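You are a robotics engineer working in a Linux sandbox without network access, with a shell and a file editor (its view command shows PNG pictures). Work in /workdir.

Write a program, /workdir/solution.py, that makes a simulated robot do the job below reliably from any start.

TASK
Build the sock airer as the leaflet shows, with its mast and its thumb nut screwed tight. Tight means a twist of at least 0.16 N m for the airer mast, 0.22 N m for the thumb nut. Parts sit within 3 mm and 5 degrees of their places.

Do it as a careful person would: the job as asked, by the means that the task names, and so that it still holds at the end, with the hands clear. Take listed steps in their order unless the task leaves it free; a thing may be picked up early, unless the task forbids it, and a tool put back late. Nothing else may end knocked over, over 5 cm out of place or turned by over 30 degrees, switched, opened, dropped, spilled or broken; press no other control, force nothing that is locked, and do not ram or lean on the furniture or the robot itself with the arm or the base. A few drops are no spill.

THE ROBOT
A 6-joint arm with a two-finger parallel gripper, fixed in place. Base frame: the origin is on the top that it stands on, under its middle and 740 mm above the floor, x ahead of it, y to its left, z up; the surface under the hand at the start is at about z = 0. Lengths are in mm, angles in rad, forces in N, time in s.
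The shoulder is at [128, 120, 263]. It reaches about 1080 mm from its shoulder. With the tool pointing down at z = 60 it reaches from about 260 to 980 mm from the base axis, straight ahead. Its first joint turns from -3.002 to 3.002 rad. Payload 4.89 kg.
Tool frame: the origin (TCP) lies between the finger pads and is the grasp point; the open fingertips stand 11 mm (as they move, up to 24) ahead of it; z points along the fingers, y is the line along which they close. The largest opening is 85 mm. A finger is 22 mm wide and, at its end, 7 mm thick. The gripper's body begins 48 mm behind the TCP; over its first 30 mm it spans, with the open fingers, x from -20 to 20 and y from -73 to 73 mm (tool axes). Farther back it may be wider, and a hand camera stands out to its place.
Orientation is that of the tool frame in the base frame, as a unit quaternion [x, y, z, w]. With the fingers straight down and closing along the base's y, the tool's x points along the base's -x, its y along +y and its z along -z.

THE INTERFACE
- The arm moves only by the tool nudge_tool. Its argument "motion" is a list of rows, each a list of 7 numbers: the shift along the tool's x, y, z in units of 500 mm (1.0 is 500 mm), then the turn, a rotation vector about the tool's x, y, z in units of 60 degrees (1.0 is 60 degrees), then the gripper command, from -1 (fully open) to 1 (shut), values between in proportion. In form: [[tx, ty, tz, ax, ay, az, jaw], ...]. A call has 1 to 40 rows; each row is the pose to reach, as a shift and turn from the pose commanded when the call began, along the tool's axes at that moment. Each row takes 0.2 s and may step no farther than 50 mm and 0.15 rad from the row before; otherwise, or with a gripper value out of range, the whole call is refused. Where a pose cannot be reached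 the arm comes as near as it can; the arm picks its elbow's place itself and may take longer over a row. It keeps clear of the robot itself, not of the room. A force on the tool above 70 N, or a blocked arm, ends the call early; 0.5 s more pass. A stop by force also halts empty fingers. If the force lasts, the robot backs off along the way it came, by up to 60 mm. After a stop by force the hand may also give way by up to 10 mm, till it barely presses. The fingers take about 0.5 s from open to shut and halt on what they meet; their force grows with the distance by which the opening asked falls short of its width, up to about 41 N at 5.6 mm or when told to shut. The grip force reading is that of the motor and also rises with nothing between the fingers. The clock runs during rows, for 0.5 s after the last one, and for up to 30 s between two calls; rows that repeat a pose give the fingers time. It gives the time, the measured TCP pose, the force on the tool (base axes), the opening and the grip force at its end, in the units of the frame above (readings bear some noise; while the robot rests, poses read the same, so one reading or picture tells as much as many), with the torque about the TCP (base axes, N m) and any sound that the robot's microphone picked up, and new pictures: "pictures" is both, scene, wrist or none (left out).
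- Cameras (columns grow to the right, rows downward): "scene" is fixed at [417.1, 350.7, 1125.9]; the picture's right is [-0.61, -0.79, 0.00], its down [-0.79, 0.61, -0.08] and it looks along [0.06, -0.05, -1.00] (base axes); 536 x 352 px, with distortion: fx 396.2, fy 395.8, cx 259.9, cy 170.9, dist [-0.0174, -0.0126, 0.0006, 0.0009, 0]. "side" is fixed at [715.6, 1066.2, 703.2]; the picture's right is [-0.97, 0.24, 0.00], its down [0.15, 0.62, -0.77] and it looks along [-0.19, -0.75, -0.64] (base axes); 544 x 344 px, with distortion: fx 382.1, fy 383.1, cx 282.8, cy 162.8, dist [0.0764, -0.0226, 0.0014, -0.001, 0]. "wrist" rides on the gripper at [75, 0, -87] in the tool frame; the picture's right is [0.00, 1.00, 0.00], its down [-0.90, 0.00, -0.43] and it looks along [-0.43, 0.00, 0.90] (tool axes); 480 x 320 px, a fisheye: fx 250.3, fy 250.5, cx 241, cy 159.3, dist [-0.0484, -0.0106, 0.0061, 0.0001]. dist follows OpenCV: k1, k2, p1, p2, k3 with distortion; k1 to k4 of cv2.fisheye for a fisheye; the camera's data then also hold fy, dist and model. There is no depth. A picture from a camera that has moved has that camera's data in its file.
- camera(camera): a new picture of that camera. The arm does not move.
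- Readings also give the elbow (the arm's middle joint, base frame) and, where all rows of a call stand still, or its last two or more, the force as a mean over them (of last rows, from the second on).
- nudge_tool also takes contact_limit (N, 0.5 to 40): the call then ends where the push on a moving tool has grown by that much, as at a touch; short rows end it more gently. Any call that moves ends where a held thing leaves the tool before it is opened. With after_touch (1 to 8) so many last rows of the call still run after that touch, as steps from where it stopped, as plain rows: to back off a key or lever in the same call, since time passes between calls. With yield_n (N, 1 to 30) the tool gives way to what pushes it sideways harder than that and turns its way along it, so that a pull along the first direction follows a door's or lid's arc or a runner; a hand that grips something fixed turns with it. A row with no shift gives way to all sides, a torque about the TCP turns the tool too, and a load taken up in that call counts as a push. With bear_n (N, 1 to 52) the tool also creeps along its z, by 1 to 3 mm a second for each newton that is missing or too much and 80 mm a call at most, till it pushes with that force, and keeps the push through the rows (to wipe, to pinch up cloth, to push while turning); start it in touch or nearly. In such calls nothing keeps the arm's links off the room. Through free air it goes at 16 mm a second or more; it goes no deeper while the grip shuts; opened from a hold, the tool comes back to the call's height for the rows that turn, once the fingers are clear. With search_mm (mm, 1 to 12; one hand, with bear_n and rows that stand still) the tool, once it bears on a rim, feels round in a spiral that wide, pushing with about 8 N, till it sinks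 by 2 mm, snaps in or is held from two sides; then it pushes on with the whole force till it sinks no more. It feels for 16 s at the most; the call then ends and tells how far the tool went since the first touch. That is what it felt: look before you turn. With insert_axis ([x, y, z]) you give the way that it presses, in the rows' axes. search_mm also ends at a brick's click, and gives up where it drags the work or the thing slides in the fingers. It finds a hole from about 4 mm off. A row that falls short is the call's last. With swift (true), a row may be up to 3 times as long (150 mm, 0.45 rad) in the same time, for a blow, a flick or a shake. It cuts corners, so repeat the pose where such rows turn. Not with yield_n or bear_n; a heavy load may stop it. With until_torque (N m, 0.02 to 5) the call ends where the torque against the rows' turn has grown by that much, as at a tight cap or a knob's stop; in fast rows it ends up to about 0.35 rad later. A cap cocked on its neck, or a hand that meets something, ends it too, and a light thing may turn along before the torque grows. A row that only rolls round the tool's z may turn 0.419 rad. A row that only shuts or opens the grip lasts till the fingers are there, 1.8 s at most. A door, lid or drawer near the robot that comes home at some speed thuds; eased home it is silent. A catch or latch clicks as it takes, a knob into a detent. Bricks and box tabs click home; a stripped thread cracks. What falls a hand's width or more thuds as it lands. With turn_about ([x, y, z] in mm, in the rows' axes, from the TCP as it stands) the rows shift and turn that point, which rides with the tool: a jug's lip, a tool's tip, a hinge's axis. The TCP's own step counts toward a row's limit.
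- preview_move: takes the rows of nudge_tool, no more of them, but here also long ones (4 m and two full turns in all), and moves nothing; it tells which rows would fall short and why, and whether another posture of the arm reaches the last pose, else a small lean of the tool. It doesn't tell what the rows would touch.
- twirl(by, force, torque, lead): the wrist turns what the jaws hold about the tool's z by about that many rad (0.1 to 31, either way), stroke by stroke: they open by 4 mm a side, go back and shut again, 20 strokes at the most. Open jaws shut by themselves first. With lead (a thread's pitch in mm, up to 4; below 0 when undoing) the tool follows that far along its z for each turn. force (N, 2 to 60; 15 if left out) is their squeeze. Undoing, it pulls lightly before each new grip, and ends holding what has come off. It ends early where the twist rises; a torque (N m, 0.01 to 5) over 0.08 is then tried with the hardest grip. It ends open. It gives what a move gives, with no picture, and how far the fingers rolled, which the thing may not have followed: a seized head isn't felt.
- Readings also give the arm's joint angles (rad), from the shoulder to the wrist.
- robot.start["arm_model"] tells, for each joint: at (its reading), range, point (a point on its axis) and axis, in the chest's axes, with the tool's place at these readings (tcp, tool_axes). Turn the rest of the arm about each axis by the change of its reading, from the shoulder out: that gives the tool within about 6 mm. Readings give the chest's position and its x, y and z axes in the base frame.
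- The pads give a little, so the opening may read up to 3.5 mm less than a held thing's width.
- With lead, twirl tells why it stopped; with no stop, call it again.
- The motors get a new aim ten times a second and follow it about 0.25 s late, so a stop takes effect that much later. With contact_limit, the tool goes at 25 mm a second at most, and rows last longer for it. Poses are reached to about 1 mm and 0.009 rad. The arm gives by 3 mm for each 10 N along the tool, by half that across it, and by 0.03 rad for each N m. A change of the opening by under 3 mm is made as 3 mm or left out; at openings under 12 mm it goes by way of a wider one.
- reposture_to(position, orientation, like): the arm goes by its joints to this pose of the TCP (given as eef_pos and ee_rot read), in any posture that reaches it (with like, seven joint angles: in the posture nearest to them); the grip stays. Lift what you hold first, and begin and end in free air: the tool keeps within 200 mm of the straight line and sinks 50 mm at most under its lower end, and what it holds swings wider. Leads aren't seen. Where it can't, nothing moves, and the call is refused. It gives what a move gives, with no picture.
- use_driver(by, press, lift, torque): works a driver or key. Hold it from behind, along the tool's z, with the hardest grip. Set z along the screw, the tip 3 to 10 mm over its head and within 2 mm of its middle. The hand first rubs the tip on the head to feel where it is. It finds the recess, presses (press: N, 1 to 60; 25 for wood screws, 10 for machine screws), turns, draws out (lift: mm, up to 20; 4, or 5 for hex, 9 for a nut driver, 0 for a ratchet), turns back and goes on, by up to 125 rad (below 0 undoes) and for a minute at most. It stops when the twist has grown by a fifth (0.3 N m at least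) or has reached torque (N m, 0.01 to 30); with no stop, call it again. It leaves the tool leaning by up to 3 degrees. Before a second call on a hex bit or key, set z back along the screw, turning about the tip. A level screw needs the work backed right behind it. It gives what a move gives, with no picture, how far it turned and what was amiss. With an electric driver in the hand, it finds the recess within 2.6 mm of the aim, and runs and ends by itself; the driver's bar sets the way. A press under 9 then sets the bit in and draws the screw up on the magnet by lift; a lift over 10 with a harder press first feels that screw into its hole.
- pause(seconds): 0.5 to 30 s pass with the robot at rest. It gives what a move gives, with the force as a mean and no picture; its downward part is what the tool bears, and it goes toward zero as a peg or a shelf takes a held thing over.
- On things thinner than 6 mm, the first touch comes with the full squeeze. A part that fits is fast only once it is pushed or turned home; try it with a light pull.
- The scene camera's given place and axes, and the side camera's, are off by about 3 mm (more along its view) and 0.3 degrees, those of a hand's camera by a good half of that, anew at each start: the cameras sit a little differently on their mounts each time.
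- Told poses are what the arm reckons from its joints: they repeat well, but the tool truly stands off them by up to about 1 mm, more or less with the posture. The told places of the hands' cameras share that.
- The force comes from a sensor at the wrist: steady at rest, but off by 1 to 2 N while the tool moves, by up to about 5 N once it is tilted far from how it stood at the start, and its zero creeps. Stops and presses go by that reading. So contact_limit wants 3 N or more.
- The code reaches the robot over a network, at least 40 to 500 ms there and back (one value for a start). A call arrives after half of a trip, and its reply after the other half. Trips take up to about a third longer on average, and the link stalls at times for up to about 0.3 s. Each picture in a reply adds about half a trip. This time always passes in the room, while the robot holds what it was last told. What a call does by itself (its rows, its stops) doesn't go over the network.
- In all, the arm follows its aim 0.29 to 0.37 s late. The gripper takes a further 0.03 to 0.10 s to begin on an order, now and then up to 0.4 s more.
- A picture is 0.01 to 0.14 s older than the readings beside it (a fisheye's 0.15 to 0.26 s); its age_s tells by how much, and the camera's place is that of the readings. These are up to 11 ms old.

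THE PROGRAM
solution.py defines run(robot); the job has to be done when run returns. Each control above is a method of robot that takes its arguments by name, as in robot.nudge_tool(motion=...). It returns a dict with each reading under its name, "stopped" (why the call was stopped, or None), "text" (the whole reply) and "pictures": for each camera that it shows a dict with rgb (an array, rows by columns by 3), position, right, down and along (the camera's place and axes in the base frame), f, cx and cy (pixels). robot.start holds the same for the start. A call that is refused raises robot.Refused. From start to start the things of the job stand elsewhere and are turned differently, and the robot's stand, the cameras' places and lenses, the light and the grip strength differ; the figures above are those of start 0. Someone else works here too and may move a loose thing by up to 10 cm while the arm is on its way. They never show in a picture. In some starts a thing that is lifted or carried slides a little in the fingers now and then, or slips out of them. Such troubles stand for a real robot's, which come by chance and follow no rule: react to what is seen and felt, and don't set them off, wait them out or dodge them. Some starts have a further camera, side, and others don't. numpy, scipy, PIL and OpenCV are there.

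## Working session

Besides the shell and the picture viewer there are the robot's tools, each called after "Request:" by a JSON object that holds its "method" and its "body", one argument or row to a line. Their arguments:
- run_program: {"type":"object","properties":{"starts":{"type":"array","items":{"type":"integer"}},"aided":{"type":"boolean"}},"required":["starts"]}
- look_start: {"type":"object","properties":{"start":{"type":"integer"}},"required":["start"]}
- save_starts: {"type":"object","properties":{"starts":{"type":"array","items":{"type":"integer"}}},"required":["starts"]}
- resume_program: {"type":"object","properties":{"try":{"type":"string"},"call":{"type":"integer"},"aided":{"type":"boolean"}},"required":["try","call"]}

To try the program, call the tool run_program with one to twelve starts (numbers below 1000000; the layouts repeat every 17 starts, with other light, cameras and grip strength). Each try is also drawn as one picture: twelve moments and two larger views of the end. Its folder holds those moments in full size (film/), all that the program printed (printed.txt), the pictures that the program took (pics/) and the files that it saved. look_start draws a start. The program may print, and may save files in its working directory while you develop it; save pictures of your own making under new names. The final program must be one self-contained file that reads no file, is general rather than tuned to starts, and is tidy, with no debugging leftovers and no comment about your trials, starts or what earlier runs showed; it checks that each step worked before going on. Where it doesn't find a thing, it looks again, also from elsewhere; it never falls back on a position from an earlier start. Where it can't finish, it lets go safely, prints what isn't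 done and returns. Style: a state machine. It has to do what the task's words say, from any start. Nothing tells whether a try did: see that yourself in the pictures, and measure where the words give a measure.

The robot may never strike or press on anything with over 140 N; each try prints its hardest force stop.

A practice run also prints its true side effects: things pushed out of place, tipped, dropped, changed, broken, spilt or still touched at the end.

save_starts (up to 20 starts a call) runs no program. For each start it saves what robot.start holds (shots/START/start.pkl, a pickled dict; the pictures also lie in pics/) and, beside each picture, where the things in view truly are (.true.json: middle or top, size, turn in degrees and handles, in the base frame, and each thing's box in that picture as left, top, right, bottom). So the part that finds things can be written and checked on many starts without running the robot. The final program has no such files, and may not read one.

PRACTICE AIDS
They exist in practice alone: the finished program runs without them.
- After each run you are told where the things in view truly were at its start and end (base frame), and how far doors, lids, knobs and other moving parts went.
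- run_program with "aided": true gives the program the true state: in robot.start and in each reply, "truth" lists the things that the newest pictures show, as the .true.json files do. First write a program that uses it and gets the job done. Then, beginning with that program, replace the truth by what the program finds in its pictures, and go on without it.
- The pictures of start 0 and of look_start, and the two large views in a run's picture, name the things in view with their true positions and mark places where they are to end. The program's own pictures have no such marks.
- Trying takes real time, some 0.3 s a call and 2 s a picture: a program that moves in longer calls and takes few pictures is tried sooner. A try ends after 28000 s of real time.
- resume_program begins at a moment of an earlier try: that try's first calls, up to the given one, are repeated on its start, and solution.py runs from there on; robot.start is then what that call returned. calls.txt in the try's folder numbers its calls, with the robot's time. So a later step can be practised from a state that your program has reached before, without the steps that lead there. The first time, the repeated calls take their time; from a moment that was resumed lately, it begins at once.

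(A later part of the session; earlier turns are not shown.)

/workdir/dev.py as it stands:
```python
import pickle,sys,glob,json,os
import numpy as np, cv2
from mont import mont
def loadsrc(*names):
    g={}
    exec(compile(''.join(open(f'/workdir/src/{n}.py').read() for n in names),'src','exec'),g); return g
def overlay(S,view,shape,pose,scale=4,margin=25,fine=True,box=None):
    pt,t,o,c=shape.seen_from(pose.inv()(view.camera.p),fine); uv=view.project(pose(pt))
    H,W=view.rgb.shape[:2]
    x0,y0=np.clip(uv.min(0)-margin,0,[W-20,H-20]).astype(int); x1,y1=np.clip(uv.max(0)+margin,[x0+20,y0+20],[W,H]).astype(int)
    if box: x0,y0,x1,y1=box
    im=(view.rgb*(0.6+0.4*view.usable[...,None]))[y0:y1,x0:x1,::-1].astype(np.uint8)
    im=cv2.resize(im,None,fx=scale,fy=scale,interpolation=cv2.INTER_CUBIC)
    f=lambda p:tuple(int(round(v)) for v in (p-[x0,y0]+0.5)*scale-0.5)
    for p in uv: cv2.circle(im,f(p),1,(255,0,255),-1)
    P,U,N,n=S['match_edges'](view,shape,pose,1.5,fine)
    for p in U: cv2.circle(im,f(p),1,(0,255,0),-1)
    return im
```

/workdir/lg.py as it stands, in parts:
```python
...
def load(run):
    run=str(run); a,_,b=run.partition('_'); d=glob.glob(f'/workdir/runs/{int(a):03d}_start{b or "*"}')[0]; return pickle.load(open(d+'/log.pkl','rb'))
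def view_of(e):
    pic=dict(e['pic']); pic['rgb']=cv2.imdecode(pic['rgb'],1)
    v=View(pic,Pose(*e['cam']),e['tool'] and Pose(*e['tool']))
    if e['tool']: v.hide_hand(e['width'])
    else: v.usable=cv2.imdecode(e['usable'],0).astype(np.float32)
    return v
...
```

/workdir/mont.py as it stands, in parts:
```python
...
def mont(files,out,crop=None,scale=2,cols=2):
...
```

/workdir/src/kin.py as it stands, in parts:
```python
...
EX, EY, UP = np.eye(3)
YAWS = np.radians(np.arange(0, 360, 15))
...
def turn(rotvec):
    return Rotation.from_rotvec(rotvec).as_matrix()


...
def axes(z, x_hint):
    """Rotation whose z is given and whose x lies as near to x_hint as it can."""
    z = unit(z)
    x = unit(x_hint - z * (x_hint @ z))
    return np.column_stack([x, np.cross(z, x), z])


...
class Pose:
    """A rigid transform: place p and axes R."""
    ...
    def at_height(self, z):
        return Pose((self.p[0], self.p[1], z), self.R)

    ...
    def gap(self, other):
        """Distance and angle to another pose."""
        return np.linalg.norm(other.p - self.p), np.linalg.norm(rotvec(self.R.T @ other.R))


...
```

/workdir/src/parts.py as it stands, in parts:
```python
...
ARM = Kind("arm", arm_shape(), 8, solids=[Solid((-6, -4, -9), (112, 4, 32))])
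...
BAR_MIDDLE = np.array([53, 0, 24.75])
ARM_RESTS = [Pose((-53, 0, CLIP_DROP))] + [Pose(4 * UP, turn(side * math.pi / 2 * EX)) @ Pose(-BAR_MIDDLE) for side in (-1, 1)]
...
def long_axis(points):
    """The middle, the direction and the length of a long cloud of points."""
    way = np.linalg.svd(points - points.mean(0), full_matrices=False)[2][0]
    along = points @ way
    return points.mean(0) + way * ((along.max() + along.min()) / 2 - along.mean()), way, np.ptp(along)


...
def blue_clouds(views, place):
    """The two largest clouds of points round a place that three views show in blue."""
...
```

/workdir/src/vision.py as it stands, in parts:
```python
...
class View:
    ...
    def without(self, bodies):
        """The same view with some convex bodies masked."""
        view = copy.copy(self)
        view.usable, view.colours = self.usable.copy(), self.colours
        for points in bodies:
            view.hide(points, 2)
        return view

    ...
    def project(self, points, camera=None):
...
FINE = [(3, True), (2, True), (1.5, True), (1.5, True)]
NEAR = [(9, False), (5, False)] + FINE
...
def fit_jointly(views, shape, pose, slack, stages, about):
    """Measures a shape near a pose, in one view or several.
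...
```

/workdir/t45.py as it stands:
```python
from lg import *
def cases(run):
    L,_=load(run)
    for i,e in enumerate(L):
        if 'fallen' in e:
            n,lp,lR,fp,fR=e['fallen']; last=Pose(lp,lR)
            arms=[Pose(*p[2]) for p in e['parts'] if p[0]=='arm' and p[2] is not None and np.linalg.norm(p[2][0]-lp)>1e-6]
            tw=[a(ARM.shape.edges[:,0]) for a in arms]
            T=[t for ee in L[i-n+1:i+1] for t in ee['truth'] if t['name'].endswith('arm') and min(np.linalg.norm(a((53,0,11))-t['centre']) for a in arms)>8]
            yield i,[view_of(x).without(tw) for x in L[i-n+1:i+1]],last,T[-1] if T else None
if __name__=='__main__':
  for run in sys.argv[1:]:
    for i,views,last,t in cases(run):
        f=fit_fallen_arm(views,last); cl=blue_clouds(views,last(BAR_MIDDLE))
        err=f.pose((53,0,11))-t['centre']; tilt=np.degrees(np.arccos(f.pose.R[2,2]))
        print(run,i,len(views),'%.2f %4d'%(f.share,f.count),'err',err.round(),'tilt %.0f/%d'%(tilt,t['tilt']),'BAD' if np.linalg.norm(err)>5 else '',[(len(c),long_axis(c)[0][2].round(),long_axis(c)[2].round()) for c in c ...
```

Request:
{"method": "run_program", "body": {
  "starts": [51,52,53,54,55,56,57,58,59,60,61,63]
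}}

```text
start 51: the program ran to its end; ended at 728 s after 264 calls; force stops 0; side effects: none; picture: runs/039_start51/film.png
truly, at the start (base frame, mm): airer foot middle [574.0, 160.0, 25.0], turned 113.0 degrees; drip dish middle [552.0, 427.0, 11.0], turned 46.0 degrees; slotted crown middle [884.0, 554.0, 12.0], turned 68.0 degrees; airer arm middle [844.0, 397.0, 34.0], turned -45.0 degrees; airer arm middle [814.0, 367.0, 34.0], turned -45.0 degrees; airer arm middle [784.0, 337.0, 34.0], turned -45.0 degrees; airer arm middle [476.0, 29.0, 34.0], turned -45.0 degrees; airer arm middle [446.0, -1.0, 34.0], turned -45.0 degrees; airer arm middle [416.0, -30.0, 34.0], turned -45.0 degrees; locking disc middle [310.0, 128.0, 12.0], turned -159.0 degrees; airer mast middle [363.0, 299.0, 15.0], turned -7.0 degrees; thumb nut middle [238.0, -45.0, 13.0], turned 174.0 degrees; sock airer leaflet middle [782.0, 66.0, 133.0], turned -134.0 degrees
truly, at the end (base frame, mm): airer foot middle [574.0, 160.0, 25.0], turned 113.0 degrees; drip dish middle [574.0, 161.0, 25.0], turned 46.0 degrees; slotted crown middle [573.0, 159.0, 183.0], turned 102.0 degrees; airer arm middle [559.0, 230.0, 189.0], turned 102.0 degrees; airer arm middle [588.0, 89.0, 189.0], turned -79.0 degrees; airer arm middle [642.0, 136.0, 189.0], turned -19.0 degrees; airer arm middle [519.0, 111.0, 189.0], turned -139.0 degrees; airer arm middle [628.0, 207.0, 189.0], turned 41.0 degrees; airer arm middle [505.0, 182.0, 189.0], turned 162.0 degrees; locking disc middle [573.0, 160.0, 213.0], turned -180.0 degrees; airer mast middle [574.0, 160.0, 133.0], turned 20.0 degrees; thumb nut middle [574.0, 160.0, 230.0], turned 151.0 degrees; sock airer leaflet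 middle [782.0, 66.0, 133.0], turned -134.0 degrees
calls 264 views 61 real 905 s

start 52: the program ran to its end; ended at 776 s after 286 calls; force stops 0; side effects: none; picture: runs/039_start52/film.png
truly, at the start (base frame, mm): airer foot middle [375.0, -539.0, 25.0], turned 80.0 degrees; drip dish middle [135.0, -429.0, 11.0], turned 65.0 degrees; slotted crown middle [215.0, -232.0, 12.0], turned 44.0 degrees; airer arm middle [416.0, -223.0, 34.0], turned 0.0 degrees; airer arm middle [416.0, -265.0, 34.0], turned 0.0 degrees; airer arm middle [416.0, -307.0, 34.0], turned 0.0 degrees; airer arm middle [416.0, -743.0, 34.0], turned 0.0 degrees; airer arm middle [416.0, -785.0, 34.0], turned 0.0 degrees; airer arm middle [416.0, -827.0, 34.0], turned 0.0 degrees; locking disc middle [233.0, -797.0, 12.0], turned 64.0 degrees; airer mast middle [91.0, -687.0, 15.0], turned -94.0 degrees; thumb nut middle [207.0, -566.0, 13.0], turned -15.0 degrees; sock airer leaflet middle [611.0, -476.0, 133.0], turned -87.0 degrees
truly, at the end (base frame, mm): airer foot middle [375.0, -539.0, 25.0], turned 80.0 degrees; drip dish middle [375.0, -540.0, 25.0], turned 64.0 degrees; slotted crown middle [375.0, -539.0, 183.0], turned 19.0 degrees; airer arm middle [444.0, -515.0, 189.0], turned 19.0 degrees; airer arm middle [362.0, -610.0, 189.0], turned -101.0 degrees; airer arm middle [430.0, -586.0, 189.0], turned -41.0 degrees; airer arm middle [321.0, -491.0, 189.0], turned 139.0 degrees; airer arm middle [389.0, -468.0, 189.0], turned 79.0 degrees; airer arm middle [307.0, -562.0, 189.0], turned -161.0 degrees; locking disc middle [375.0, -539.0, 213.0], turned 37.0 degrees; airer mast middle [375.0, -539.0, 133.0], turned 76.0 degrees; thumb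 nut middle [375.0, -539.0, 230.0], turned -39.0 degrees; sock airer leaflet middle [611.0, -476.0, 133.0], turned -87.0 degrees
grasp, disc: there is no room to take it
grasp, disc: there is no room to take it
grasp, disc: there is no room to take it
grasp, disc: there is no room to take it
calls 286 views 65 real 939 s

start 53: the program ran to its end; ended at 905 s after 283 calls; force stops 0; side effects: none; picture: runs/039_start53/film.png
truly, at the start (base frame, mm): airer foot middle [681.0, 213.0, 25.0], turned 77.0 degrees; drip dish middle [439.0, 309.0, 11.0], turned -110.0 degrees; slotted crown middle [713.0, 552.0, 12.0], turned -4.0 degrees; airer arm middle [879.0, 361.0, 34.0], turned -45.0 degrees; airer arm middle [849.0, 331.0, 34.0], turned -45.0 degrees; airer arm middle [820.0, 302.0, 34.0], turned -45.0 degrees; airer arm middle [511.0, -6.0, 34.0], turned -45.0 degrees; airer arm middle [482.0, -36.0, 34.0], turned -45.0 degrees; airer arm middle [452.0, -66.0, 34.0], turned -45.0 degrees; locking disc middle [618.0, 44.0, 4.0], turned -134.0 degrees; airer mast middle [457.0, 98.0, 15.0], turned -136.0 degrees; thumb nut middle [337.0, 205.0, 13.0], turned -46.0 degrees
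truly, at the end (base frame, mm): airer foot middle [681.0, 213.0, 25.0], turned 77.0 degrees; drip dish middle [680.0, 212.0, 25.0], turned -110.0 degrees; slotted crown middle [681.0, 212.0, 183.0], turned 36.0 degrees; airer arm middle [615.0, 242.0, 189.0], turned 156.0 degrees; airer arm middle [740.0, 254.0, 189.0], turned 36.0 degrees; airer arm middle [623.0, 170.0, 189.0], turned -144.0 degrees; airer arm middle [747.0, 183.0, 189.0], turned -24.0 degrees; airer arm middle [689.0, 141.0, 189.0], turned -84.0 degrees; airer arm middle [674.0, 284.0, 189.0], turned 96.0 degrees; locking disc middle [681.0, 212.0, 213.0], turned -168.0 degrees; airer mast middle [681.0, 213.0, 133.0], turned 8.0 degrees; thumb nut middle [681.0, 213.0, 230.0], turned -96.0 degrees; sock airer leaflet middle [807.0, 3.0, 133.0], turned -134.0 degrees
grasp, dish: it has moved
calls 283 views 63 real 1059 s

start 54: the program ran to its end; ended at 783 s after 300 calls; force stops 0; side effects: none; picture: runs/039_start54/film.png
truly, at the start (base frame, mm): airer foot middle [578.0, 169.0, 25.0], turned 142.0 degrees; drip dish middle [524.0, 424.0, 11.0], turned -123.0 degrees; slotted crown middle [390.0, 191.0, 12.0], turned -49.0 degrees; airer arm middle [773.0, 326.0, 34.0], turned -45.0 degrees; airer arm middle [743.0, 296.0, 34.0], turned -45.0 degrees; airer arm middle [714.0, 266.0, 34.0], turned -45.0 degrees; airer arm middle [405.0, -42.0, 34.0], turned -45.0 degrees; airer arm middle [375.0, -71.0, 34.0], turned -45.0 degrees; airer arm middle [346.0, -101.0, 34.0], turned -45.0 degrees; locking disc middle [486.0, 21.0, 4.0], turned -89.0 degrees; airer mast middle [416.0, 103.0, 15.0], turned 50.0 degrees; thumb nut middle [227.0, 191.0, 13.0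], turned 47.0 degrees; wool rinse flask cap middle [405.0, -366.0, 177.0], turned -133.0 degrees; wool rinse flask middle [405.0, -366.0, 93.0], turned -133.0 degrees; sock airer leaflet middle [698.0, -22.0, 133.0], turned -136.0 degrees; washing line carton middle [313.0, -459.0, 40.0], turned -133.0 degrees
truly, at the end (base frame, mm): airer foot middle [578.0, 169.0, 25.0], turned 142.0 degrees; drip dish middle [578.0, 169.0, 25.0], turned -123.0 degrees; slotted crown middle [577.0, 169.0, 183.0], turned -50.0 degrees; airer arm middle [531.0, 224.0, 189.0], turned 129.0 degrees; airer arm middle [649.0, 180.0, 189.0], turned 9.0 degrees; airer arm middle [506.0, 157.0, 189.0], turned -171.0 degrees; airer arm middle [623.0, 113.0, 189.0], turned -51.0 degrees; airer arm middle [551.0, 101.0, 189.0], turned -111.0 degrees; airer arm middle [603.0, 236.0, 189.0], turned 69.0 degrees; locking disc middle [578.0, 169.0, 213.0], turned -148.0 degrees; airer mast middle [578.0, 169.0, 133.0], turned -8.0 degrees; thumb nut middle [578.0, 169.0, 230.0], turned -5.0 degrees; sock airer leaflet middle [698.0, -22.0, 133.0], turned -136.0 degrees
grasp, arm: it slipped out of the fingers
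calls 300 views 67 real 946 s

start 55: the program ran to its end; ended at 791 s after 299 calls; force stops 0; side effects: none; picture: runs/039_start55/film.png
truly, at the start (base frame, mm): airer foot middle [631.0, 98.0, 25.0], turned 51.0 degrees; drip dish middle [541.0, 335.0, 11.0], turned -128.0 degrees; slotted crown middle [699.0, 560.0, 12.0], turned -84.0 degrees; airer arm middle [914.0, 326.0, 34.0], turned -45.0 degrees; airer arm middle [885.0, 296.0, 34.0], turned -45.0 degrees; airer arm middle [855.0, 266.0, 34.0], turned -45.0 degrees; airer arm middle [547.0, -42.0, 34.0], turned -45.0 degrees; airer arm middle [517.0, -72.0, 34.0], turned -45.0 degrees; airer arm middle [487.0, -101.0, 34.0], turned -45.0 degrees; locking disc middle [387.0, 225.0, 4.0], turned 41.0 degrees; airer mast middle [486.0, -235.0, 15.0], turned -157.0 degrees; thumb nut middle [344.0, -138.0, 13.0], turned 87.0 degrees; sock airer leaflet middle [810.0, -67.0, 133.0], turned -136.0 degrees
truly, at the end (base frame, mm): airer foot middle [704.0, 140.0, 25.0], turned 51.0 degrees; drip dish middle [704.0, 140.0, 25.0], turned -129.0 degrees; slotted crown middle [704.0, 140.0, 183.0], turned -34.0 degrees; airer arm middle [769.0, 171.0, 189.0], turned 26.0 degrees; airer arm middle [764.0, 99.0, 189.0], turned -34.0 degrees; airer arm middle [645.0, 181.0, 189.0], turned 146.0 degrees; airer arm middle [639.0, 109.0, 189.0], turned -154.0 degrees; airer arm middle [710.0, 212.0, 189.0], turned 86.0 degrees; airer arm middle [699.0, 68.0, 189.0], turned -94.0 degrees; locking disc middle [704.0, 141.0, 213.0], turned 7.0 degrees; airer mast middle [704.0, 140.0, 133.0], turned 30.0 degrees; thumb nut middle [704.0, 140.0, 230.0], turned 55.0 degrees;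 sock airer leaflet middle [810.0, -67.0, 133.0], turned -136.0 degrees
calibrate, foot: the foot is not where it was
calls 299 views 73 real 898 s

start 56: the program ran to its end; ended at 1689 s after 635 calls; force stops 0; side effects: none; picture: runs/039_start56/film.png
truly, at the start (base frame, mm): airer foot middle [486.0, 242.0, 25.0], turned -40.0 degrees; drip dish middle [675.0, 151.0, 11.0], turned 143.0 degrees; slotted crown middle [545.0, 395.0, 12.0], turned 16.0 degrees; airer arm middle [879.0, 291.0, 34.0], turned -45.0 degrees; airer arm middle [849.0, 261.0, 34.0], turned -45.0 degrees; airer arm middle [820.0, 231.0, 34.0], turned -45.0 degrees; airer arm middle [511.0, -77.0, 34.0], turned -45.0 degrees; airer arm middle [482.0, -107.0, 34.0], turned -45.0 degrees; airer arm middle [452.0, -136.0, 34.0], turned -45.0 degrees; locking disc middle [369.0, 143.0, 4.0], turned 71.0 degrees; airer mast middle [558.0, 28.0, 15.0], turned -66.0 degrees; thumb nut middle [389.0, -175.0, 13.0], turned -52.0 degrees
truly, at the end (base frame, mm): airer foot middle [486.0, 243.0, 25.0], turned -41.0 degrees; drip dish middle [486.0, 242.0, 25.0], turned 144.0 degrees; slotted crown middle [486.0, 243.0, 183.0], turned 42.0 degrees; airer arm middle [554.0, 220.0, 187.0], turned -18.0 degrees; airer arm middle [539.0, 291.0, 187.0], turned 42.0 degrees; airer arm middle [695.0, 218.0, 4.0], turned 45.0 degrees; airer arm middle [506.0, 31.0, 4.0], turned 15.0 degrees; airer arm middle [433.0, 194.0, 187.0], turned -138.0 degrees; airer arm middle [417.0, 264.0, 187.0], turned 162.0 degrees; locking disc middle [574.0, 455.0, 4.0], turned 62.0 degrees; airer mast middle [486.0, 243.0, 133.0], turned 20.0 degrees; thumb nut middle [389.0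, -175.0, 13.0], turned -52.0 degrees; sock airer leaflet middle [790.0, -79.0, 133.0], turned -134.0 degrees
aim, arm: it slipped out of the fingers
grasp, arm: there is no room to take it
aim, arm: it slipped out of the fingers
grasp, arm: there is no room to take it
grasp, arm: there is no room to take it
grasp, arm: there is no room to take it
grasp, arm: there is no room to take it
grasp, arm: there is no room to take it
grasp, arm: there is no room to take it
grasp, arm: there is no room to take it
grasp, arm: there is no room to take it
grasp, arm: there is no room to take it
grasp, arm: there is no room to take it
grasp, arm: there is no room to take it
grasp, arm: there is no room to take it
grasp, arm: there is no room to take it
grasp, arm: there is no room to take it
grasp, arm: there is no room to take it
grasp, arm: the fingers did not get round it
grasp, arm: there is no room to take it
grasp, arm: there is no room to take it
not done: arm, arm, disc, nut
calls 635 views 180 real 1428 s

start 57: the program ran to its end; ended at 779 s after 283 calls; force stops 0; side effects: none; picture: runs/039_start57/film.png
truly, at the start (base frame, mm): airer foot middle [509.0, -264.0, 25.0], turned -179.0 degrees; drip dish middle [693.0, -219.0, 11.0], turned -177.0 degrees; slotted crown middle [604.0, -419.0, 12.0], turned 96.0 degrees; airer arm middle [877.0, -416.0, 34.0], turned -90.0 degrees; airer arm middle [835.0, -416.0, 34.0], turned -90.0 degrees; airer arm middle [793.0, -416.0, 34.0], turned -90.0 degrees; airer arm middle [357.0, -416.0, 34.0], turned -90.0 degrees; airer arm middle [315.0, -416.0, 34.0], turned -90.0 degrees; airer arm middle [273.0, -416.0, 34.0], turned -90.0 degrees; locking disc middle [184.0, -265.0, 8.0],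 turned -13.0 degrees; airer mast middle [358.0, -106.0, 15.0], turned -86.0 degrees; thumb nut middle [140.0, -410.0, 13.0], turned -146.0 degrees; wool rinse flask cap middle [128.0, -645.0, 177.0], turned -178.0 degrees; wool rinse flask middle [128.0, -645.0, 93.0], turned -178.0 degrees; washing line carton middle [-3.0, -646.0, 40.0], turned -178.0 degrees
truly, at the end (base frame, mm): airer foot middle [509.0, -264.0, 25.0], turned -179.0 degrees; drip dish middle [508.0, -263.0, 25.0], turned -178.0 degrees; slotted crown middle [509.0, -263.0, 183.0], turned 95.0 degrees; airer arm middle [568.0, -222.0, 189.0], turned 35.0 degrees; airer arm middle [450.0, -305.0, 189.0], turned -145.0 degrees; airer arm middle [515.0, -335.0, 189.0], turned -85.0 degrees; airer arm middle [444.0, -233.0, 189.0], turned 155.0 degrees; airer arm middle [575.0, -294.0, 189.0], turned -25.0 degrees; airer arm middle [503.0, -192.0, 189.0], turned 95.0 degrees; locking disc middle [509.0, -264.0, 213.0], turned -56.0 degrees; airer mast middle [509.0, -264.0, 133.0], turned -55.0 degrees; thumb nut middle [509.0, -264.0, 230.0], turned 175.0 degrees; sock airer leaflet middle [643.0, -604.0, 133.0], turned 175.0 degrees
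calls 283 views 61 real 919 s

start 58: the program ran to its end; ended at 860 s after 298 calls; force stops 0; side effects: none; picture: runs/039_start58/film.png
truly, at the start (base frame, mm): airer foot middle [492.0, 301.0, 25.0], turned -106.0 degrees; drip dish middle [598.0, 512.0, 11.0], turned -90.0 degrees; slotted crown middle [933.0, 536.0, 12.0], turned -97.0 degrees; airer arm middle [844.0, 397.0, 34.0], turned -45.0 degrees; airer arm middle [814.0, 367.0, 34.0], turned -45.0 degrees; airer arm middle [784.0, 337.0, 34.0], turned -45.0 degrees; airer arm middle [476.0, 29.0, 34.0], turned -45.0 degrees; airer arm middle [446.0, -1.0, 34.0], turned -45.0 degrees; airer arm middle [416.0, -30.0, 34.0], turned -45.0 degrees; locking disc middle [646.0, 225.0, 4.0], turned -166.0 degrees; airer mast middle [375.0, -131.0, 15.0], turned -160.0 degrees; thumb nut middle [366.0, 184.0, 21.0], turned -141.0 degrees
truly, at the end (base frame, mm): airer foot middle [490.0, 300.0, 25.0], turned -106.0 degrees; drip dish middle [491.0, 300.0, 25.0], turned -91.0 degrees; slotted crown middle [490.0, 299.0, 183.0], turned -71.0 degrees; airer arm middle [467.0, 368.0, 189.0], turned 109.0 degrees; airer arm middle [561.0, 285.0, 189.0], turned -11.0 degrees; airer arm middle [538.0, 354.0, 189.0], turned 49.0 degrees; airer arm middle [443.0, 245.0, 189.0], turned -131.0 degrees; airer arm middle [419.0, 313.0, 189.0], turned 169.0 degrees; airer arm middle [514.0, 231.0, 189.0], turned -71.0 degrees; locking disc middle [490.0, 300.0, 213.0], turned 163.0 degrees; airer mast middle [490.0, 300.0, 133.0], turned 47.0 degrees; thumb nut middle [490.0, 300.0, 230.0], turned -176.0 degrees; sock airer leaflet middle [780.0, 69.0, 133.0], turned -134.0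 degrees
calls 298 views 61 real 1102 s

start 59: the program ran to its end; ended at 738 s after 270 calls; force stops 0; side effects: none; picture: runs/039_start59/film.png
truly, at the start (base frame, mm): airer foot middle [497.0, 90.0, 25.0], turned -44.0 degrees; drip dish middle [462.0, 559.0, 11.0], turned 64.0 degrees; slotted crown middle [657.0, 166.0, 12.0], turned -116.0 degrees; airer arm middle [773.0, 326.0, 34.0], turned -45.0 degrees; airer arm middle [743.0, 296.0, 34.0], turned -45.0 degrees; airer arm middle [714.0, 266.0, 34.0], turned -45.0 degrees; airer arm middle [405.0, -42.0, 34.0], turned -45.0 degrees; airer arm middle [375.0, -71.0, 34.0], turned -45.0 degrees; airer arm middle [346.0, -101.0, 34.0], turned -45.0 degrees; locking disc middle [580.0, 300.0, 4.0], turned 84.0 degrees; airer mast middle [377.0, 107.0, 15.0], turned -115.0 degrees; thumb nut middle [294.0, 183.0, 13.0], turned 98.0 degrees
truly, at the end (base frame, mm): airer foot middle [497.0, 90.0, 25.0], turned -44.0 degrees; drip dish middle [498.0, 90.0, 25.0], turned 64.0 degrees; slotted crown middle [497.0, 90.0, 183.0], turned -88.0 degrees; airer arm middle [500.0, 17.0, 189.0], turned -88.0 degrees; airer arm middle [495.0, 162.0, 189.0], turned 92.0 degrees; airer arm middle [559.0, 128.0, 189.0], turned 32.0 degrees; airer arm middle [434.0, 124.0, 189.0], turned 152.0 degrees; airer arm middle [561.0, 55.0, 189.0], turned -28.0 degrees; airer arm middle [436.0, 52.0, 189.0], turned -148.0 degrees; locking disc middle [498.0, 90.0, 213.0], turned 63.0 degrees; airer mast middle [497.0, 90.0, 133.0], turned 32.0 degrees; thumb nut middle [497.0, 90.0, 230.0], turned 82.0 degrees; sock airer leaflet middle [669.0, -64.0, 133.0], turned -135.0 degrees
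calls 270 views 61 real 892 s

start 60: the program ran to its end; ended at 824 s after 288 calls; force stops 0; side effects: none; picture: runs/039_start60/film.png
truly, at the start (base frame, mm): airer foot middle [485.0, -277.0, 25.0], turned -137.0 degrees; drip dish middle [718.0, -127.0, 11.0], turned -38.0 degrees; slotted crown middle [909.0, -249.0, 12.0], turned 109.0 degrees; airer arm middle [827.0, -366.0, 34.0], turned -90.0 degrees; airer arm middle [785.0, -366.0, 34.0], turned -90.0 degrees; airer arm middle [743.0, -366.0, 34.0], turned -90.0 degrees; airer arm middle [307.0, -366.0, 34.0], turned -90.0 degrees; airer arm middle [265.0, -366.0, 34.0], turned -90.0 degrees; airer arm middle [223.0, -366.0, 34.0], turned -90.0 degrees; locking disc middle [515.0, -97.0, 4.0], turned 12.0 degrees; airer mast middle [102.0, -254.0, 16.0], turned 16.0 degrees; thumb nut middle [177.0, -361.0, 15.0], turned -1.0 degrees
truly, at the end (base frame, mm): airer foot middle [484.0, -277.0, 25.0], turned -137.0 degrees; drip dish middle [485.0, -277.0, 25.0], turned -38.0 degrees; slotted crown middle [484.0, -278.0, 183.0], turned 106.0 degrees; airer arm middle [434.0, -330.0, 189.0], turned -134.0 degrees; airer arm middle [535.0, -226.0, 189.0], turned 46.0 degrees; airer arm middle [554.0, -296.0, 189.0], turned -14.0 degrees; airer arm middle [464.0, -208.0, 189.0], turned 106.0 degrees; airer arm middle [504.0, -347.0, 189.0], turned -74.0 degrees; airer arm middle [414.0, -260.0, 189.0], turned 166.0 degrees; locking disc middle [484.0, -277.0, 213.0], turned -14.0 degrees; airer mast middle [484.0, -277.0, 134.0], turned -22.0 degrees; thumb nut middle [484.0, -277.0, 230.0], turned 55.0 degrees; sock airer leaflet middle [515.0, -544.0, 133.0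], turned -178.0 degrees
calls 288 views 61 real 985 s

start 61: the program ran to its end; ended at 820 s after 273 calls; force stops 0; side effects: none; picture: runs/039_start61/film.png
truly, at the start (base frame, mm): airer foot middle [584.0, -316.0, 25.0], turned 95.0 degrees; drip dish middle [954.0, -131.0, 11.0], turned 136.0 degrees; slotted crown middle [972.0, -409.0, 12.0], turned -122.0 degrees; airer arm middle [877.0, -416.0, 34.0], turned -90.0 degrees; airer arm middle [835.0, -416.0, 34.0], turned -90.0 degrees; airer arm middle [793.0, -416.0, 34.0], turned -90.0 degrees; airer arm middle [357.0, -416.0, 34.0], turned -90.0 degrees; airer arm middle [315.0, -416.0, 34.0], turned -90.0 degrees; airer arm middle [273.0, -416.0, 34.0], turned -90.0 degrees; locking disc middle [314.0, -131.0, 4.0], turned 125.0 degrees; airer mast middle [454.0, -122.0, 15.0], turned -54.0 degrees; thumb nut middle [556.0, -471.0, 13.0], turned -89.0 degrees; wool rinse flask cap middle [128.0, -645.0, 177.0], turned -178.0 degrees; wool rinse flask middle [128.0, -645.0, 93.0], turned -178.0 degrees; washing line carton middle [-3.0, -646.0, 40.0], turned -178.0 degrees; sock airer leaflet middle [544.0, -619.0, 133.0], turned -177.0 degrees
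truly, at the end (base frame, mm): airer foot middle [584.0, -316.0, 25.0], turned 94.0 degrees; drip dish middle [584.0, -316.0, 25.0], turned 136.0 degrees; slotted crown middle [584.0, -316.0, 183.0], turned -123.0 degrees; airer arm middle [624.0, -256.0, 189.0], turned 56.0 degrees; airer arm middle [552.0, -251.0, 189.0], turned 116.0 degrees; airer arm middle [512.0, -311.0, 189.0], turned 176.0 degrees; airer arm middle [656.0, -321.0, 189.0], turned -4.0 degrees; airer arm middle [617.0, -380.0, 189.0], turned -63.0 degrees; airer arm middle [544.0, -376.0, 189.0], turned -124.0 degrees; locking disc middle [584.0, -316.0, 213.0], turned 106.0 degrees; airer mast middle [584.0, -316.0, 133.0], turned -26.0 degrees; thumb nut middle [584.0, -316.0, 230.0], turned -116.0 degrees; sock airer leaflet middle [544.0, -619.0, 133.0], turned -177.0 degrees
calls 273 views 61 real 954 s

start 63: the program ran to its end; ended at 888 s after 282 calls; force stops 0; side effects: none; picture: runs/039_start63/film.png
truly, at the start (base frame, mm): airer foot middle [428.0, 318.0, 25.0], turned -98.0 degrees; drip dish middle [591.0, 573.0, 11.0], turned 119.0 degrees; slotted crown middle [603.0, 161.0, 12.0], turned 85.0 degrees; airer arm middle [844.0, 397.0, 34.0], turned -45.0 degrees; airer arm middle [814.0, 367.0, 34.0], turned -45.0 degrees; airer arm middle [784.0, 337.0, 34.0], turned -45.0 degrees; airer arm middle [476.0, 29.0, 34.0], turned -45.0 degrees; airer arm middle [446.0, -1.0, 34.0], turned -45.0 degrees; airer arm middle [416.0, -30.0, 34.0], turned -45.0 degrees; locking disc middle [543.0, 62.0, 4.0], turned 16.0 degrees; airer mast middle [359.0, -68.0, 15.0], turned 162.0 degrees; thumb nut middle [536.0, -123.0, 13.0], turned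 172.0 degrees
truly, at the end (base frame, mm): airer foot middle [428.0, 318.0, 25.0], turned -98.0 degrees; drip dish middle [427.0, 318.0, 25.0], turned 116.0 degrees; slotted crown middle [427.0, 318.0, 183.0], turned 112.0 degrees; airer arm middle [401.0, 385.0, 189.0], turned 111.0 degrees; airer arm middle [453.0, 250.0, 189.0], turned -69.0 degrees; airer arm middle [473.0, 374.0, 189.0], turned 51.0 degrees; airer arm middle [356.0, 329.0, 189.0], turned 171.0 degrees; airer arm middle [499.0, 306.0, 189.0], turned -9.0 degrees; airer arm middle [382.0, 261.0, 189.0], turned -129.0 degrees; locking disc middle [428.0, 319.0, 213.0], turned -17.0 degrees; airer mast middle [428.0, 318.0, 133.0], turned 14.0 degrees; thumb nut middle [428.0, 318.0, 230.0], turned 100.0 degrees
calls 282 views 63 real 996 s
```

```bash
cd /workdir; grep -n "fallen\|TROUBLE\|rough True\|SET_ASIDE\|leant\|held thing" runs/039_start56/log.txt | cut -c1-130 | head -40; grep -c leant runs/039_*/log.txt
```

```text
143:SET_ASIDE disc call 104 t 368
154:  TROUBLE Slipped('it slipped out of the fingers')
155:    #117 nudge_tool [479.0, 120.4, 319.8] F [-0.2, 0.5, -0.1] w 0.0 | stopped in row 16: the held thing left the tool; the com
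163:      fallen 0.85 1056 mid [491. 106.   3.] x [0.91 0.41 0.  ] z [-0.37  0.83 -0.42] tilt 115 truth None 2 s
167:  TROUBLE Trouble('there is no room to take it')
178:  TROUBLE Slipped('it slipped out of the fingers')
179:    #141 nudge_tool [681.2, 236.6, 318.4] F [0.0, 0.4, -0.2] w 0.0 | stopped in row 12: the held thing left the tool; the comm
187:      fallen 0.89 918 mid [720. 326.   4.] x [-0.13 -0.99  0.  ] z [ 0.99 -0.13  0.  ] tilt 90 truth None 2 s
193:    grip [ 20.5  -21.5   24.75] [ 0.  1. -0.] open 26 cost 2.2 w 14.0 aside True rough True
194:SET_ASIDE arm call 159 t 468
286:      fallen 0.82 775 mid [490. 106.   4.] x [0.91 0.41 0.  ] z [-0.41  0.91  0.  ] tilt 90 truth None 2 s
292:    grip [ 20.5  -21.5   24.75] [ 0.  1. -0.] open 26 cost 2.2 w 14.0 aside True rough True
293:SET_ASIDE arm call 261 t 647
301:      fallen 0.79 994 mid [686. 228.   5.] x [0.71 0.71 0.  ] z [-0.64  0.64 -0.42] tilt 115 truth None 2 s
305:  TROUBLE Trouble('there is no room to take it')
313:      fallen 0.82 1026 mid [686. 228.   5.] x [0.7  0.71 0.01] z [-0.64  0.64 -0.42] tilt 115 truth None 2 s
317:  TROUBLE Trouble('there is no room to take it')
325:      fallen 0.80 1006 mid [503.  45.   4.] x [0.97 0.25 0.  ] z [-0.25  0.97  0.  ] tilt 90 truth None 2 s
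331:    grip [ 20.5  -21.5   24.75] [ 0.  1. -0.] open 26 cost 2.2 w 14.0 aside True rough True
332:SET_ASIDE arm call 316 t 763
341:      fallen 0.78 978 mid [686. 228.   5.] x [0.7  0.71 0.01] z [-0.66  0.66 -0.34] tilt 110 truth None 2 s
345:  TROUBLE Trouble('there is no room to take it')
353:      fallen 0.79 982 mid [503.  46.   7.] x [ 0.96  0.26 -0.06] z [-0.26  0.88 -0.41] tilt 114 truth None 2 s
357:  TROUBLE Trouble('there is no room to take it')
365:      fallen 0.82 1029 mid [686. 228.   4.] x [0.7  0.71 0.01] z [-0.65  0.65 -0.4 ] tilt 113 truth None 2 s
369:  TROUBLE Trouble('there is no room to take it')
377:      fallen 0.83 1030 mid [503.  46.   8.] x [ 0.96  0.26 -0.06] z [-0.26  0.86 -0.44] tilt 116 truth None 2 s
381:  TROUBLE Trouble('there is no room to take it')
389:      fallen 0.80 1011 mid [686. 228.   4.] x [0.7  0.71 0.01] z [-0.65  0.65 -0.39] tilt 113 truth None 2 s
393:  TROUBLE Trouble('there is no room to take it')
401:      fallen 0.82 1018 mid [503.  46.   7.] x [ 0.97  0.25 -0.06] z [-0.25  0.86 -0.44] tilt 116 truth None 2 s
405:  TROUBLE Trouble('there is no room to take it')
413:      fallen 0.81 1018 mid [686. 228.   5.] x [0.7  0.71 0.01] z [-0.64  0.64 -0.42] tilt 115 truth None 2 s
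417:  TROUBLE Trouble('there is no room to take it')
425:      fallen 0.82 1026 mid [503.  46.   7.] x [ 0.97  0.25 -0.06] z [-0.25  0.86 -0.44] tilt 116 truth None 2 s
429:  TROUBLE Trouble('there is no room to take it')
437:      fallen 0.81 1016 mid [686. 228.   4.] x [0.7  0.71 0.01] z [-0.65  0.64 -0.41] tilt 114 truth None 2 s
441:  TROUBLE Trouble('there is no room to take it')
449:      fallen 0.82 1020 mid [503.  46.   7.] x [ 0.97  0.25 -0.06] z [-0.26  0.88 -0.39] tilt 113 truth None 2 s
453:  TROUBLE Trouble('there is no room to take it')
runs/039_start51/log.txt:0
runs/039_start52/log.txt:0
runs/039_start53/log.txt:0
runs/039_start54/log.txt:0
runs/039_start55/log.txt:0
runs/039_start56/log.txt:0
runs/039_start57/log.txt:0
runs/039_start58/log.txt:0
runs/039_start59/log.txt:0
runs/039_start60/log.txt:0
runs/039_start61/log.txt:0
runs/039_start63/log.txt:0
```

View /workdir/runs/039_start56/film/11_1689s.png

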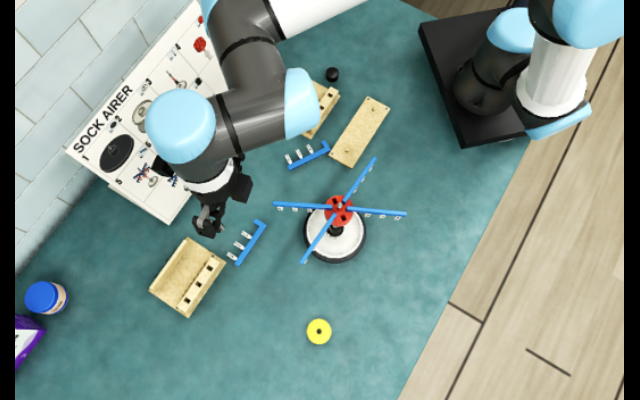

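```bash
cd /workdir && python3 - <<'EOF'
from lg import *
L,_=load('39_56')
idx=[i for i,e in enumerate(L) if 'fallen' in e]
i=idx[3]; n,lp,lR,fp,fR=L[i]['fallen']; f=Pose(fp,fR)
rest=min((Pose(f(BAR_MIDDLE),axes(UP,f.R[:,0])).at_height(0)@p for p in ARM_RESTS),key=lambda r:r.gap(f)[1])
views=[view_of(L[j]) for j in range(i-n+1,i+1)]
g=fit_jointly(views,ARM.shape,rest,(3,3,0,0,0,0.03),NEAR,Pose(rest(BAR_MIDDLE))); print(g.share,g.count,g.pose.p-rest.p)
g2=fit_jointly(views,ARM.shape,rest,(3,3,3,0.15,0.05,0.05),FINE,rest@Pose(BAR_MIDDLE)); print(g2.share,g2.count,g2.pose.p-rest.p,g2.pose.R[:,2])
def ov(v,p):
    c=v.project(p((15,0,15))).astype(int); return overlay(S,v,ARM.shape,p,scale=4,box=(c[0]-32,c[1]-32,c[0]+32,c[1]+32))
mont([ov(v,p) for p in (f,g.pose) for v in views],'v/a.png',scale=1,cols=4)
EOF
```

```text
0.6261829652996845 794 [-0.42 -0.07  0.  ]
0.7200315457413249 913 [-0.73 -0.34  1.4 ] [-0.71  0.71  0.05]
```

View /workdir/v/a.png

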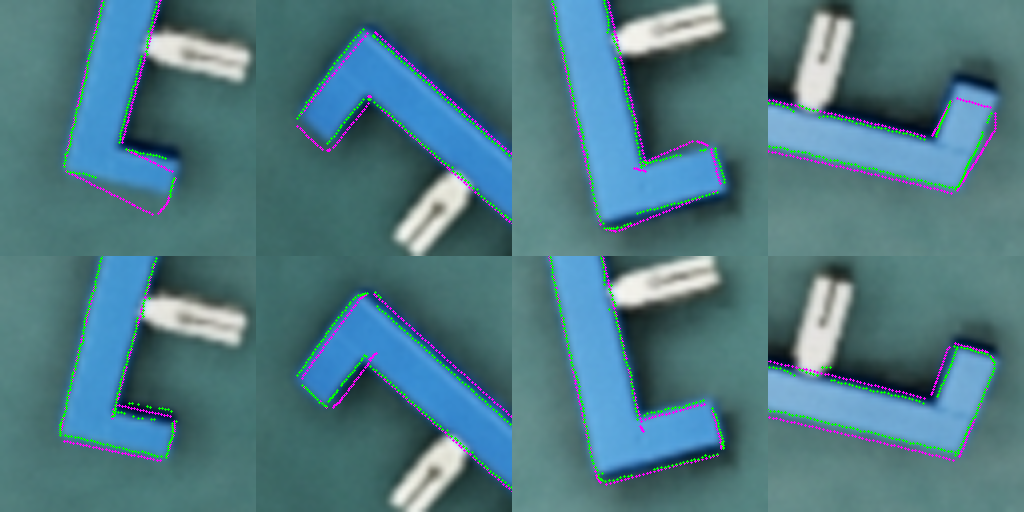

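```bash
cd /workdir && cat > t47.py <<'EOF'
from t45 import *
import t45
ST={'near':NEAR,'col':[(9,False),(5,False),(3,False),(2,False),(2,False)]}
def along(views,middle,way,last,st):
    frames = [Pose(middle, axes(end * way, UP) @ turn(roll * UP) @ axes(EX, UP)) for end in (-1, 1) for roll in YAWS[::3]]
    fits = [fit_jointly(views, ARM.shape, frame @ Pose(-BAR_MIDDLE), (8, 4, 4, 0.15, 0.08, 0.08), st, frame) for frame in frames]
    return max(fits, key=lambda fit: fit.share * fit.count * (60 + fit.pose.R[:, 0] @ last.R[:, 0] + 3 * fit.pose.R[2, 2]))
def cases2(run):
    L,_=load(run)
    for i,e in enumerate(L):
        if 'fallen' in e:
            n,lp,lR,fp,fR=e['fallen']; last=Pose(lp,lR)
            arms=[Pose(*p[2]) for p in e['parts'] if p[0]=='arm' and p[2] is not None and np.linalg.norm(p[2][0]-lp)>1e-6]
            tw=[a(ARM.shape.edges[:,0]) for a in arms]
            T=[t for ee in L[i-n+1:i+1] for t in ee['truth'] or [] if t['name'].endswith('arm') and min(np.linalg.norm(a((53,0,11))-t['centre']) for a in arms)>8]
            yield i,[view_of(x).without(tw) for x in L[i-n+1:i+1]],last,T[-1] if T else None
for run,sel in (('39_56',range(8)),('39_54',range(3)),('38_18',range(4)),('36_23',(0,1,2,3,6,11)),('35_23',(0,1,2,3,4,7,8)),('34_18',range(6))):
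    for k,(i,views,last,t) in enumerate(cases2(run)):
        if k not in sel: continue
        out=''
        for name,st in ST.items():
            cl=blue_clouds(views,last(BAR_MIDDLE))[0]; m,w,_=long_axis(cl)
            r=along(views,m,w,last,st).pose; f=along(views,r(BAR_MIDDLE),r.R[:,0],last,st)
            out+=' | %s %.2f z %4.1f tilt %3.0f (1st %3.0f)'%(name,f.share,f.pose(BAR_MIDDLE)[2],np.degrees(np.arccos(f.pose.R[2,2])),np.degrees(np.arccos(r.R[2,2])))+(' e%.0f'%np.linalg.norm(f.pose((53,0,11))-t['centre']) if t else '')
        print(run,i,t and t['tilt'],out)
EOF
python3 t47.py
```

```text
39_56 33 None  | near 0.85 z  3.0 tilt 115 (1st 115) | col 0.82 z  0.3 tilt  92 (1st  92)
39_56 40 None  | near 0.89 z  3.5 tilt  88 (1st  88) | col 0.78 z  0.6 tilt 104 (1st 104)
39_56 62 None  | near 0.00 z  8.9 tilt   2 (1st   2) | col 0.00 z  8.9 tilt   2 (1st   2)
39_56 68 None  | near 0.79 z  4.6 tilt 115 (1st 115) | col 0.75 z  1.3 tilt  91 (1st 101)
39_56 73 None  | near 0.82 z  4.6 tilt 115 (1st 114) | col 0.76 z  0.9 tilt 101 (1st 101)
39_56 78 None  | near 0.80 z  2.9 tilt 108 (1st 108) | col 0.74 z  0.9 tilt  91 (1st  90)
39_56 84 None  | near 0.78 z  4.8 tilt 110 (1st 110) | col 0.74 z  0.9 tilt 102 (1st 102)
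39_56 89 None  | near 0.79 z  6.9 tilt 114 (1st  85) | col 0.72 z  3.4 tilt  95 (1st  94)
39_54 35 None  | near 0.90 z 52.2 tilt  12 (1st  12) | col 0.71 z 52.4 tilt  12 (1st  12)
38_18 5 90  | near 0.86 z  6.1 tilt 102 (1st 102) e5 | col 0.80 z  4.0 tilt  82 (1st  82) e2
38_18 9 90  | near 0.80 z  6.0 tilt 104 (1st 106) e6 | col 0.82 z  3.7 tilt 100 (1st 100) e2
38_18 13 90  | near 0.81 z  7.2 tilt  82 (1st  82) e1 | col 0.82 z  4.1 tilt  97 (1st  97) e2
38_18 18 90  | near 0.76 z  5.6 tilt 101 (1st 102) e4 | col 0.81 z  4.2 tilt  86 (1st  86) e1
36_23 5 13  | near 0.93 z 53.3 tilt  13 (1st  13) e1 | col 0.75 z 53.7 tilt  13 (1st  13) e1
36_23 15 13  | near 0.91 z 53.0 tilt  13 (1st  13) e1 | col 0.77 z 53.3 tilt  13 (1st  13) e0
36_23 25 90  | near 0.79 z  3.0 tilt  91 (1st  91) e1 | col 0.83 z  3.4 tilt  89 (1st  89) e2
36_23 31 0  | near 0.91 z 33.6 tilt   0 (1st   0) e2 | col 0.73 z 33.1 tilt   4 (1st   4) e2
36_23 56 90  | near 0.76 z 43.5 tilt  89 (1st  89) e1 | col 0.74 z 43.0 tilt  92 (1st  92) e2
36_23 73 90  | near 0.83 z 43.5 tilt  88 (1st  88) e1 | col 0.72 z 43.0 tilt  97 (1st  97) e2
35_23 5 90  | near 0.82 z 10.0 tilt 102 (1st  75) e4 | col 0.71 z  7.8 tilt  86 (1st  85) e2
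35_23 11 90  | near 0.81 z 11.1 tilt  76 (1st  75) e1 | col 0.69 z  7.3 tilt  89 (1st  88) e2
35_23 19 0  | near 0.74 z 46.2 tilt   2 (1st  15) e2 | col 0.63 z 46.9 tilt   3 (1st   3) e2
35_23 24 0  | near 0.74 z 46.5 tilt   2 (1st   2) e2 | col 0.62 z 47.1 tilt   3 (1st   3) e2
35_23 34 13  | near 0.89 z 52.7 tilt  12 (1st  12) e2 | col 0.74 z 53.6 tilt  12 (1st  12) e1
35_23 58 5  | near 0.75 z 69.4 tilt   6 (1st   6) e1 | col 0.58 z 70.5 tilt   6 (1st   6) e1
35_23 64 90  | near 0.87 z  5.4 tilt  96 (1st  96) e3 | col 0.85 z  2.7 tilt  92 (1st  92) e2
34_18 5 5  | near 0.86 z 69.5 tilt   6 (1st   6) e1 | col 0.69 z 70.5 tilt   6 (1st   6) e1
34_18 15 90  | near 0.86 z 44.3 tilt  94 (1st  94) e2 | col 0.72 z 44.5 tilt  78 (1st  78) e3
34_18 23 13  | near 0.94 z 53.0 tilt  13 (1st  13) e1 | col 0.65 z 54.7 tilt  13 (1st  13) e2
34_18 33 13  | near 0.87 z 53.0 tilt  13 (1st  13) e1 | col 0.68 z 54.0 tilt  13 (1st  13) e2
34_18 47 13  | near 0.88 z 53.7 tilt  13 (1st  13) e1 | col 0.75 z 54.6 tilt  13 (1st  13) e1
34_18 55 0  | near 0.92 z 33.1 tilt   2 (1st   2) e2 | col 0.89 z 33.2 tilt   3 (1st   3) e2
```

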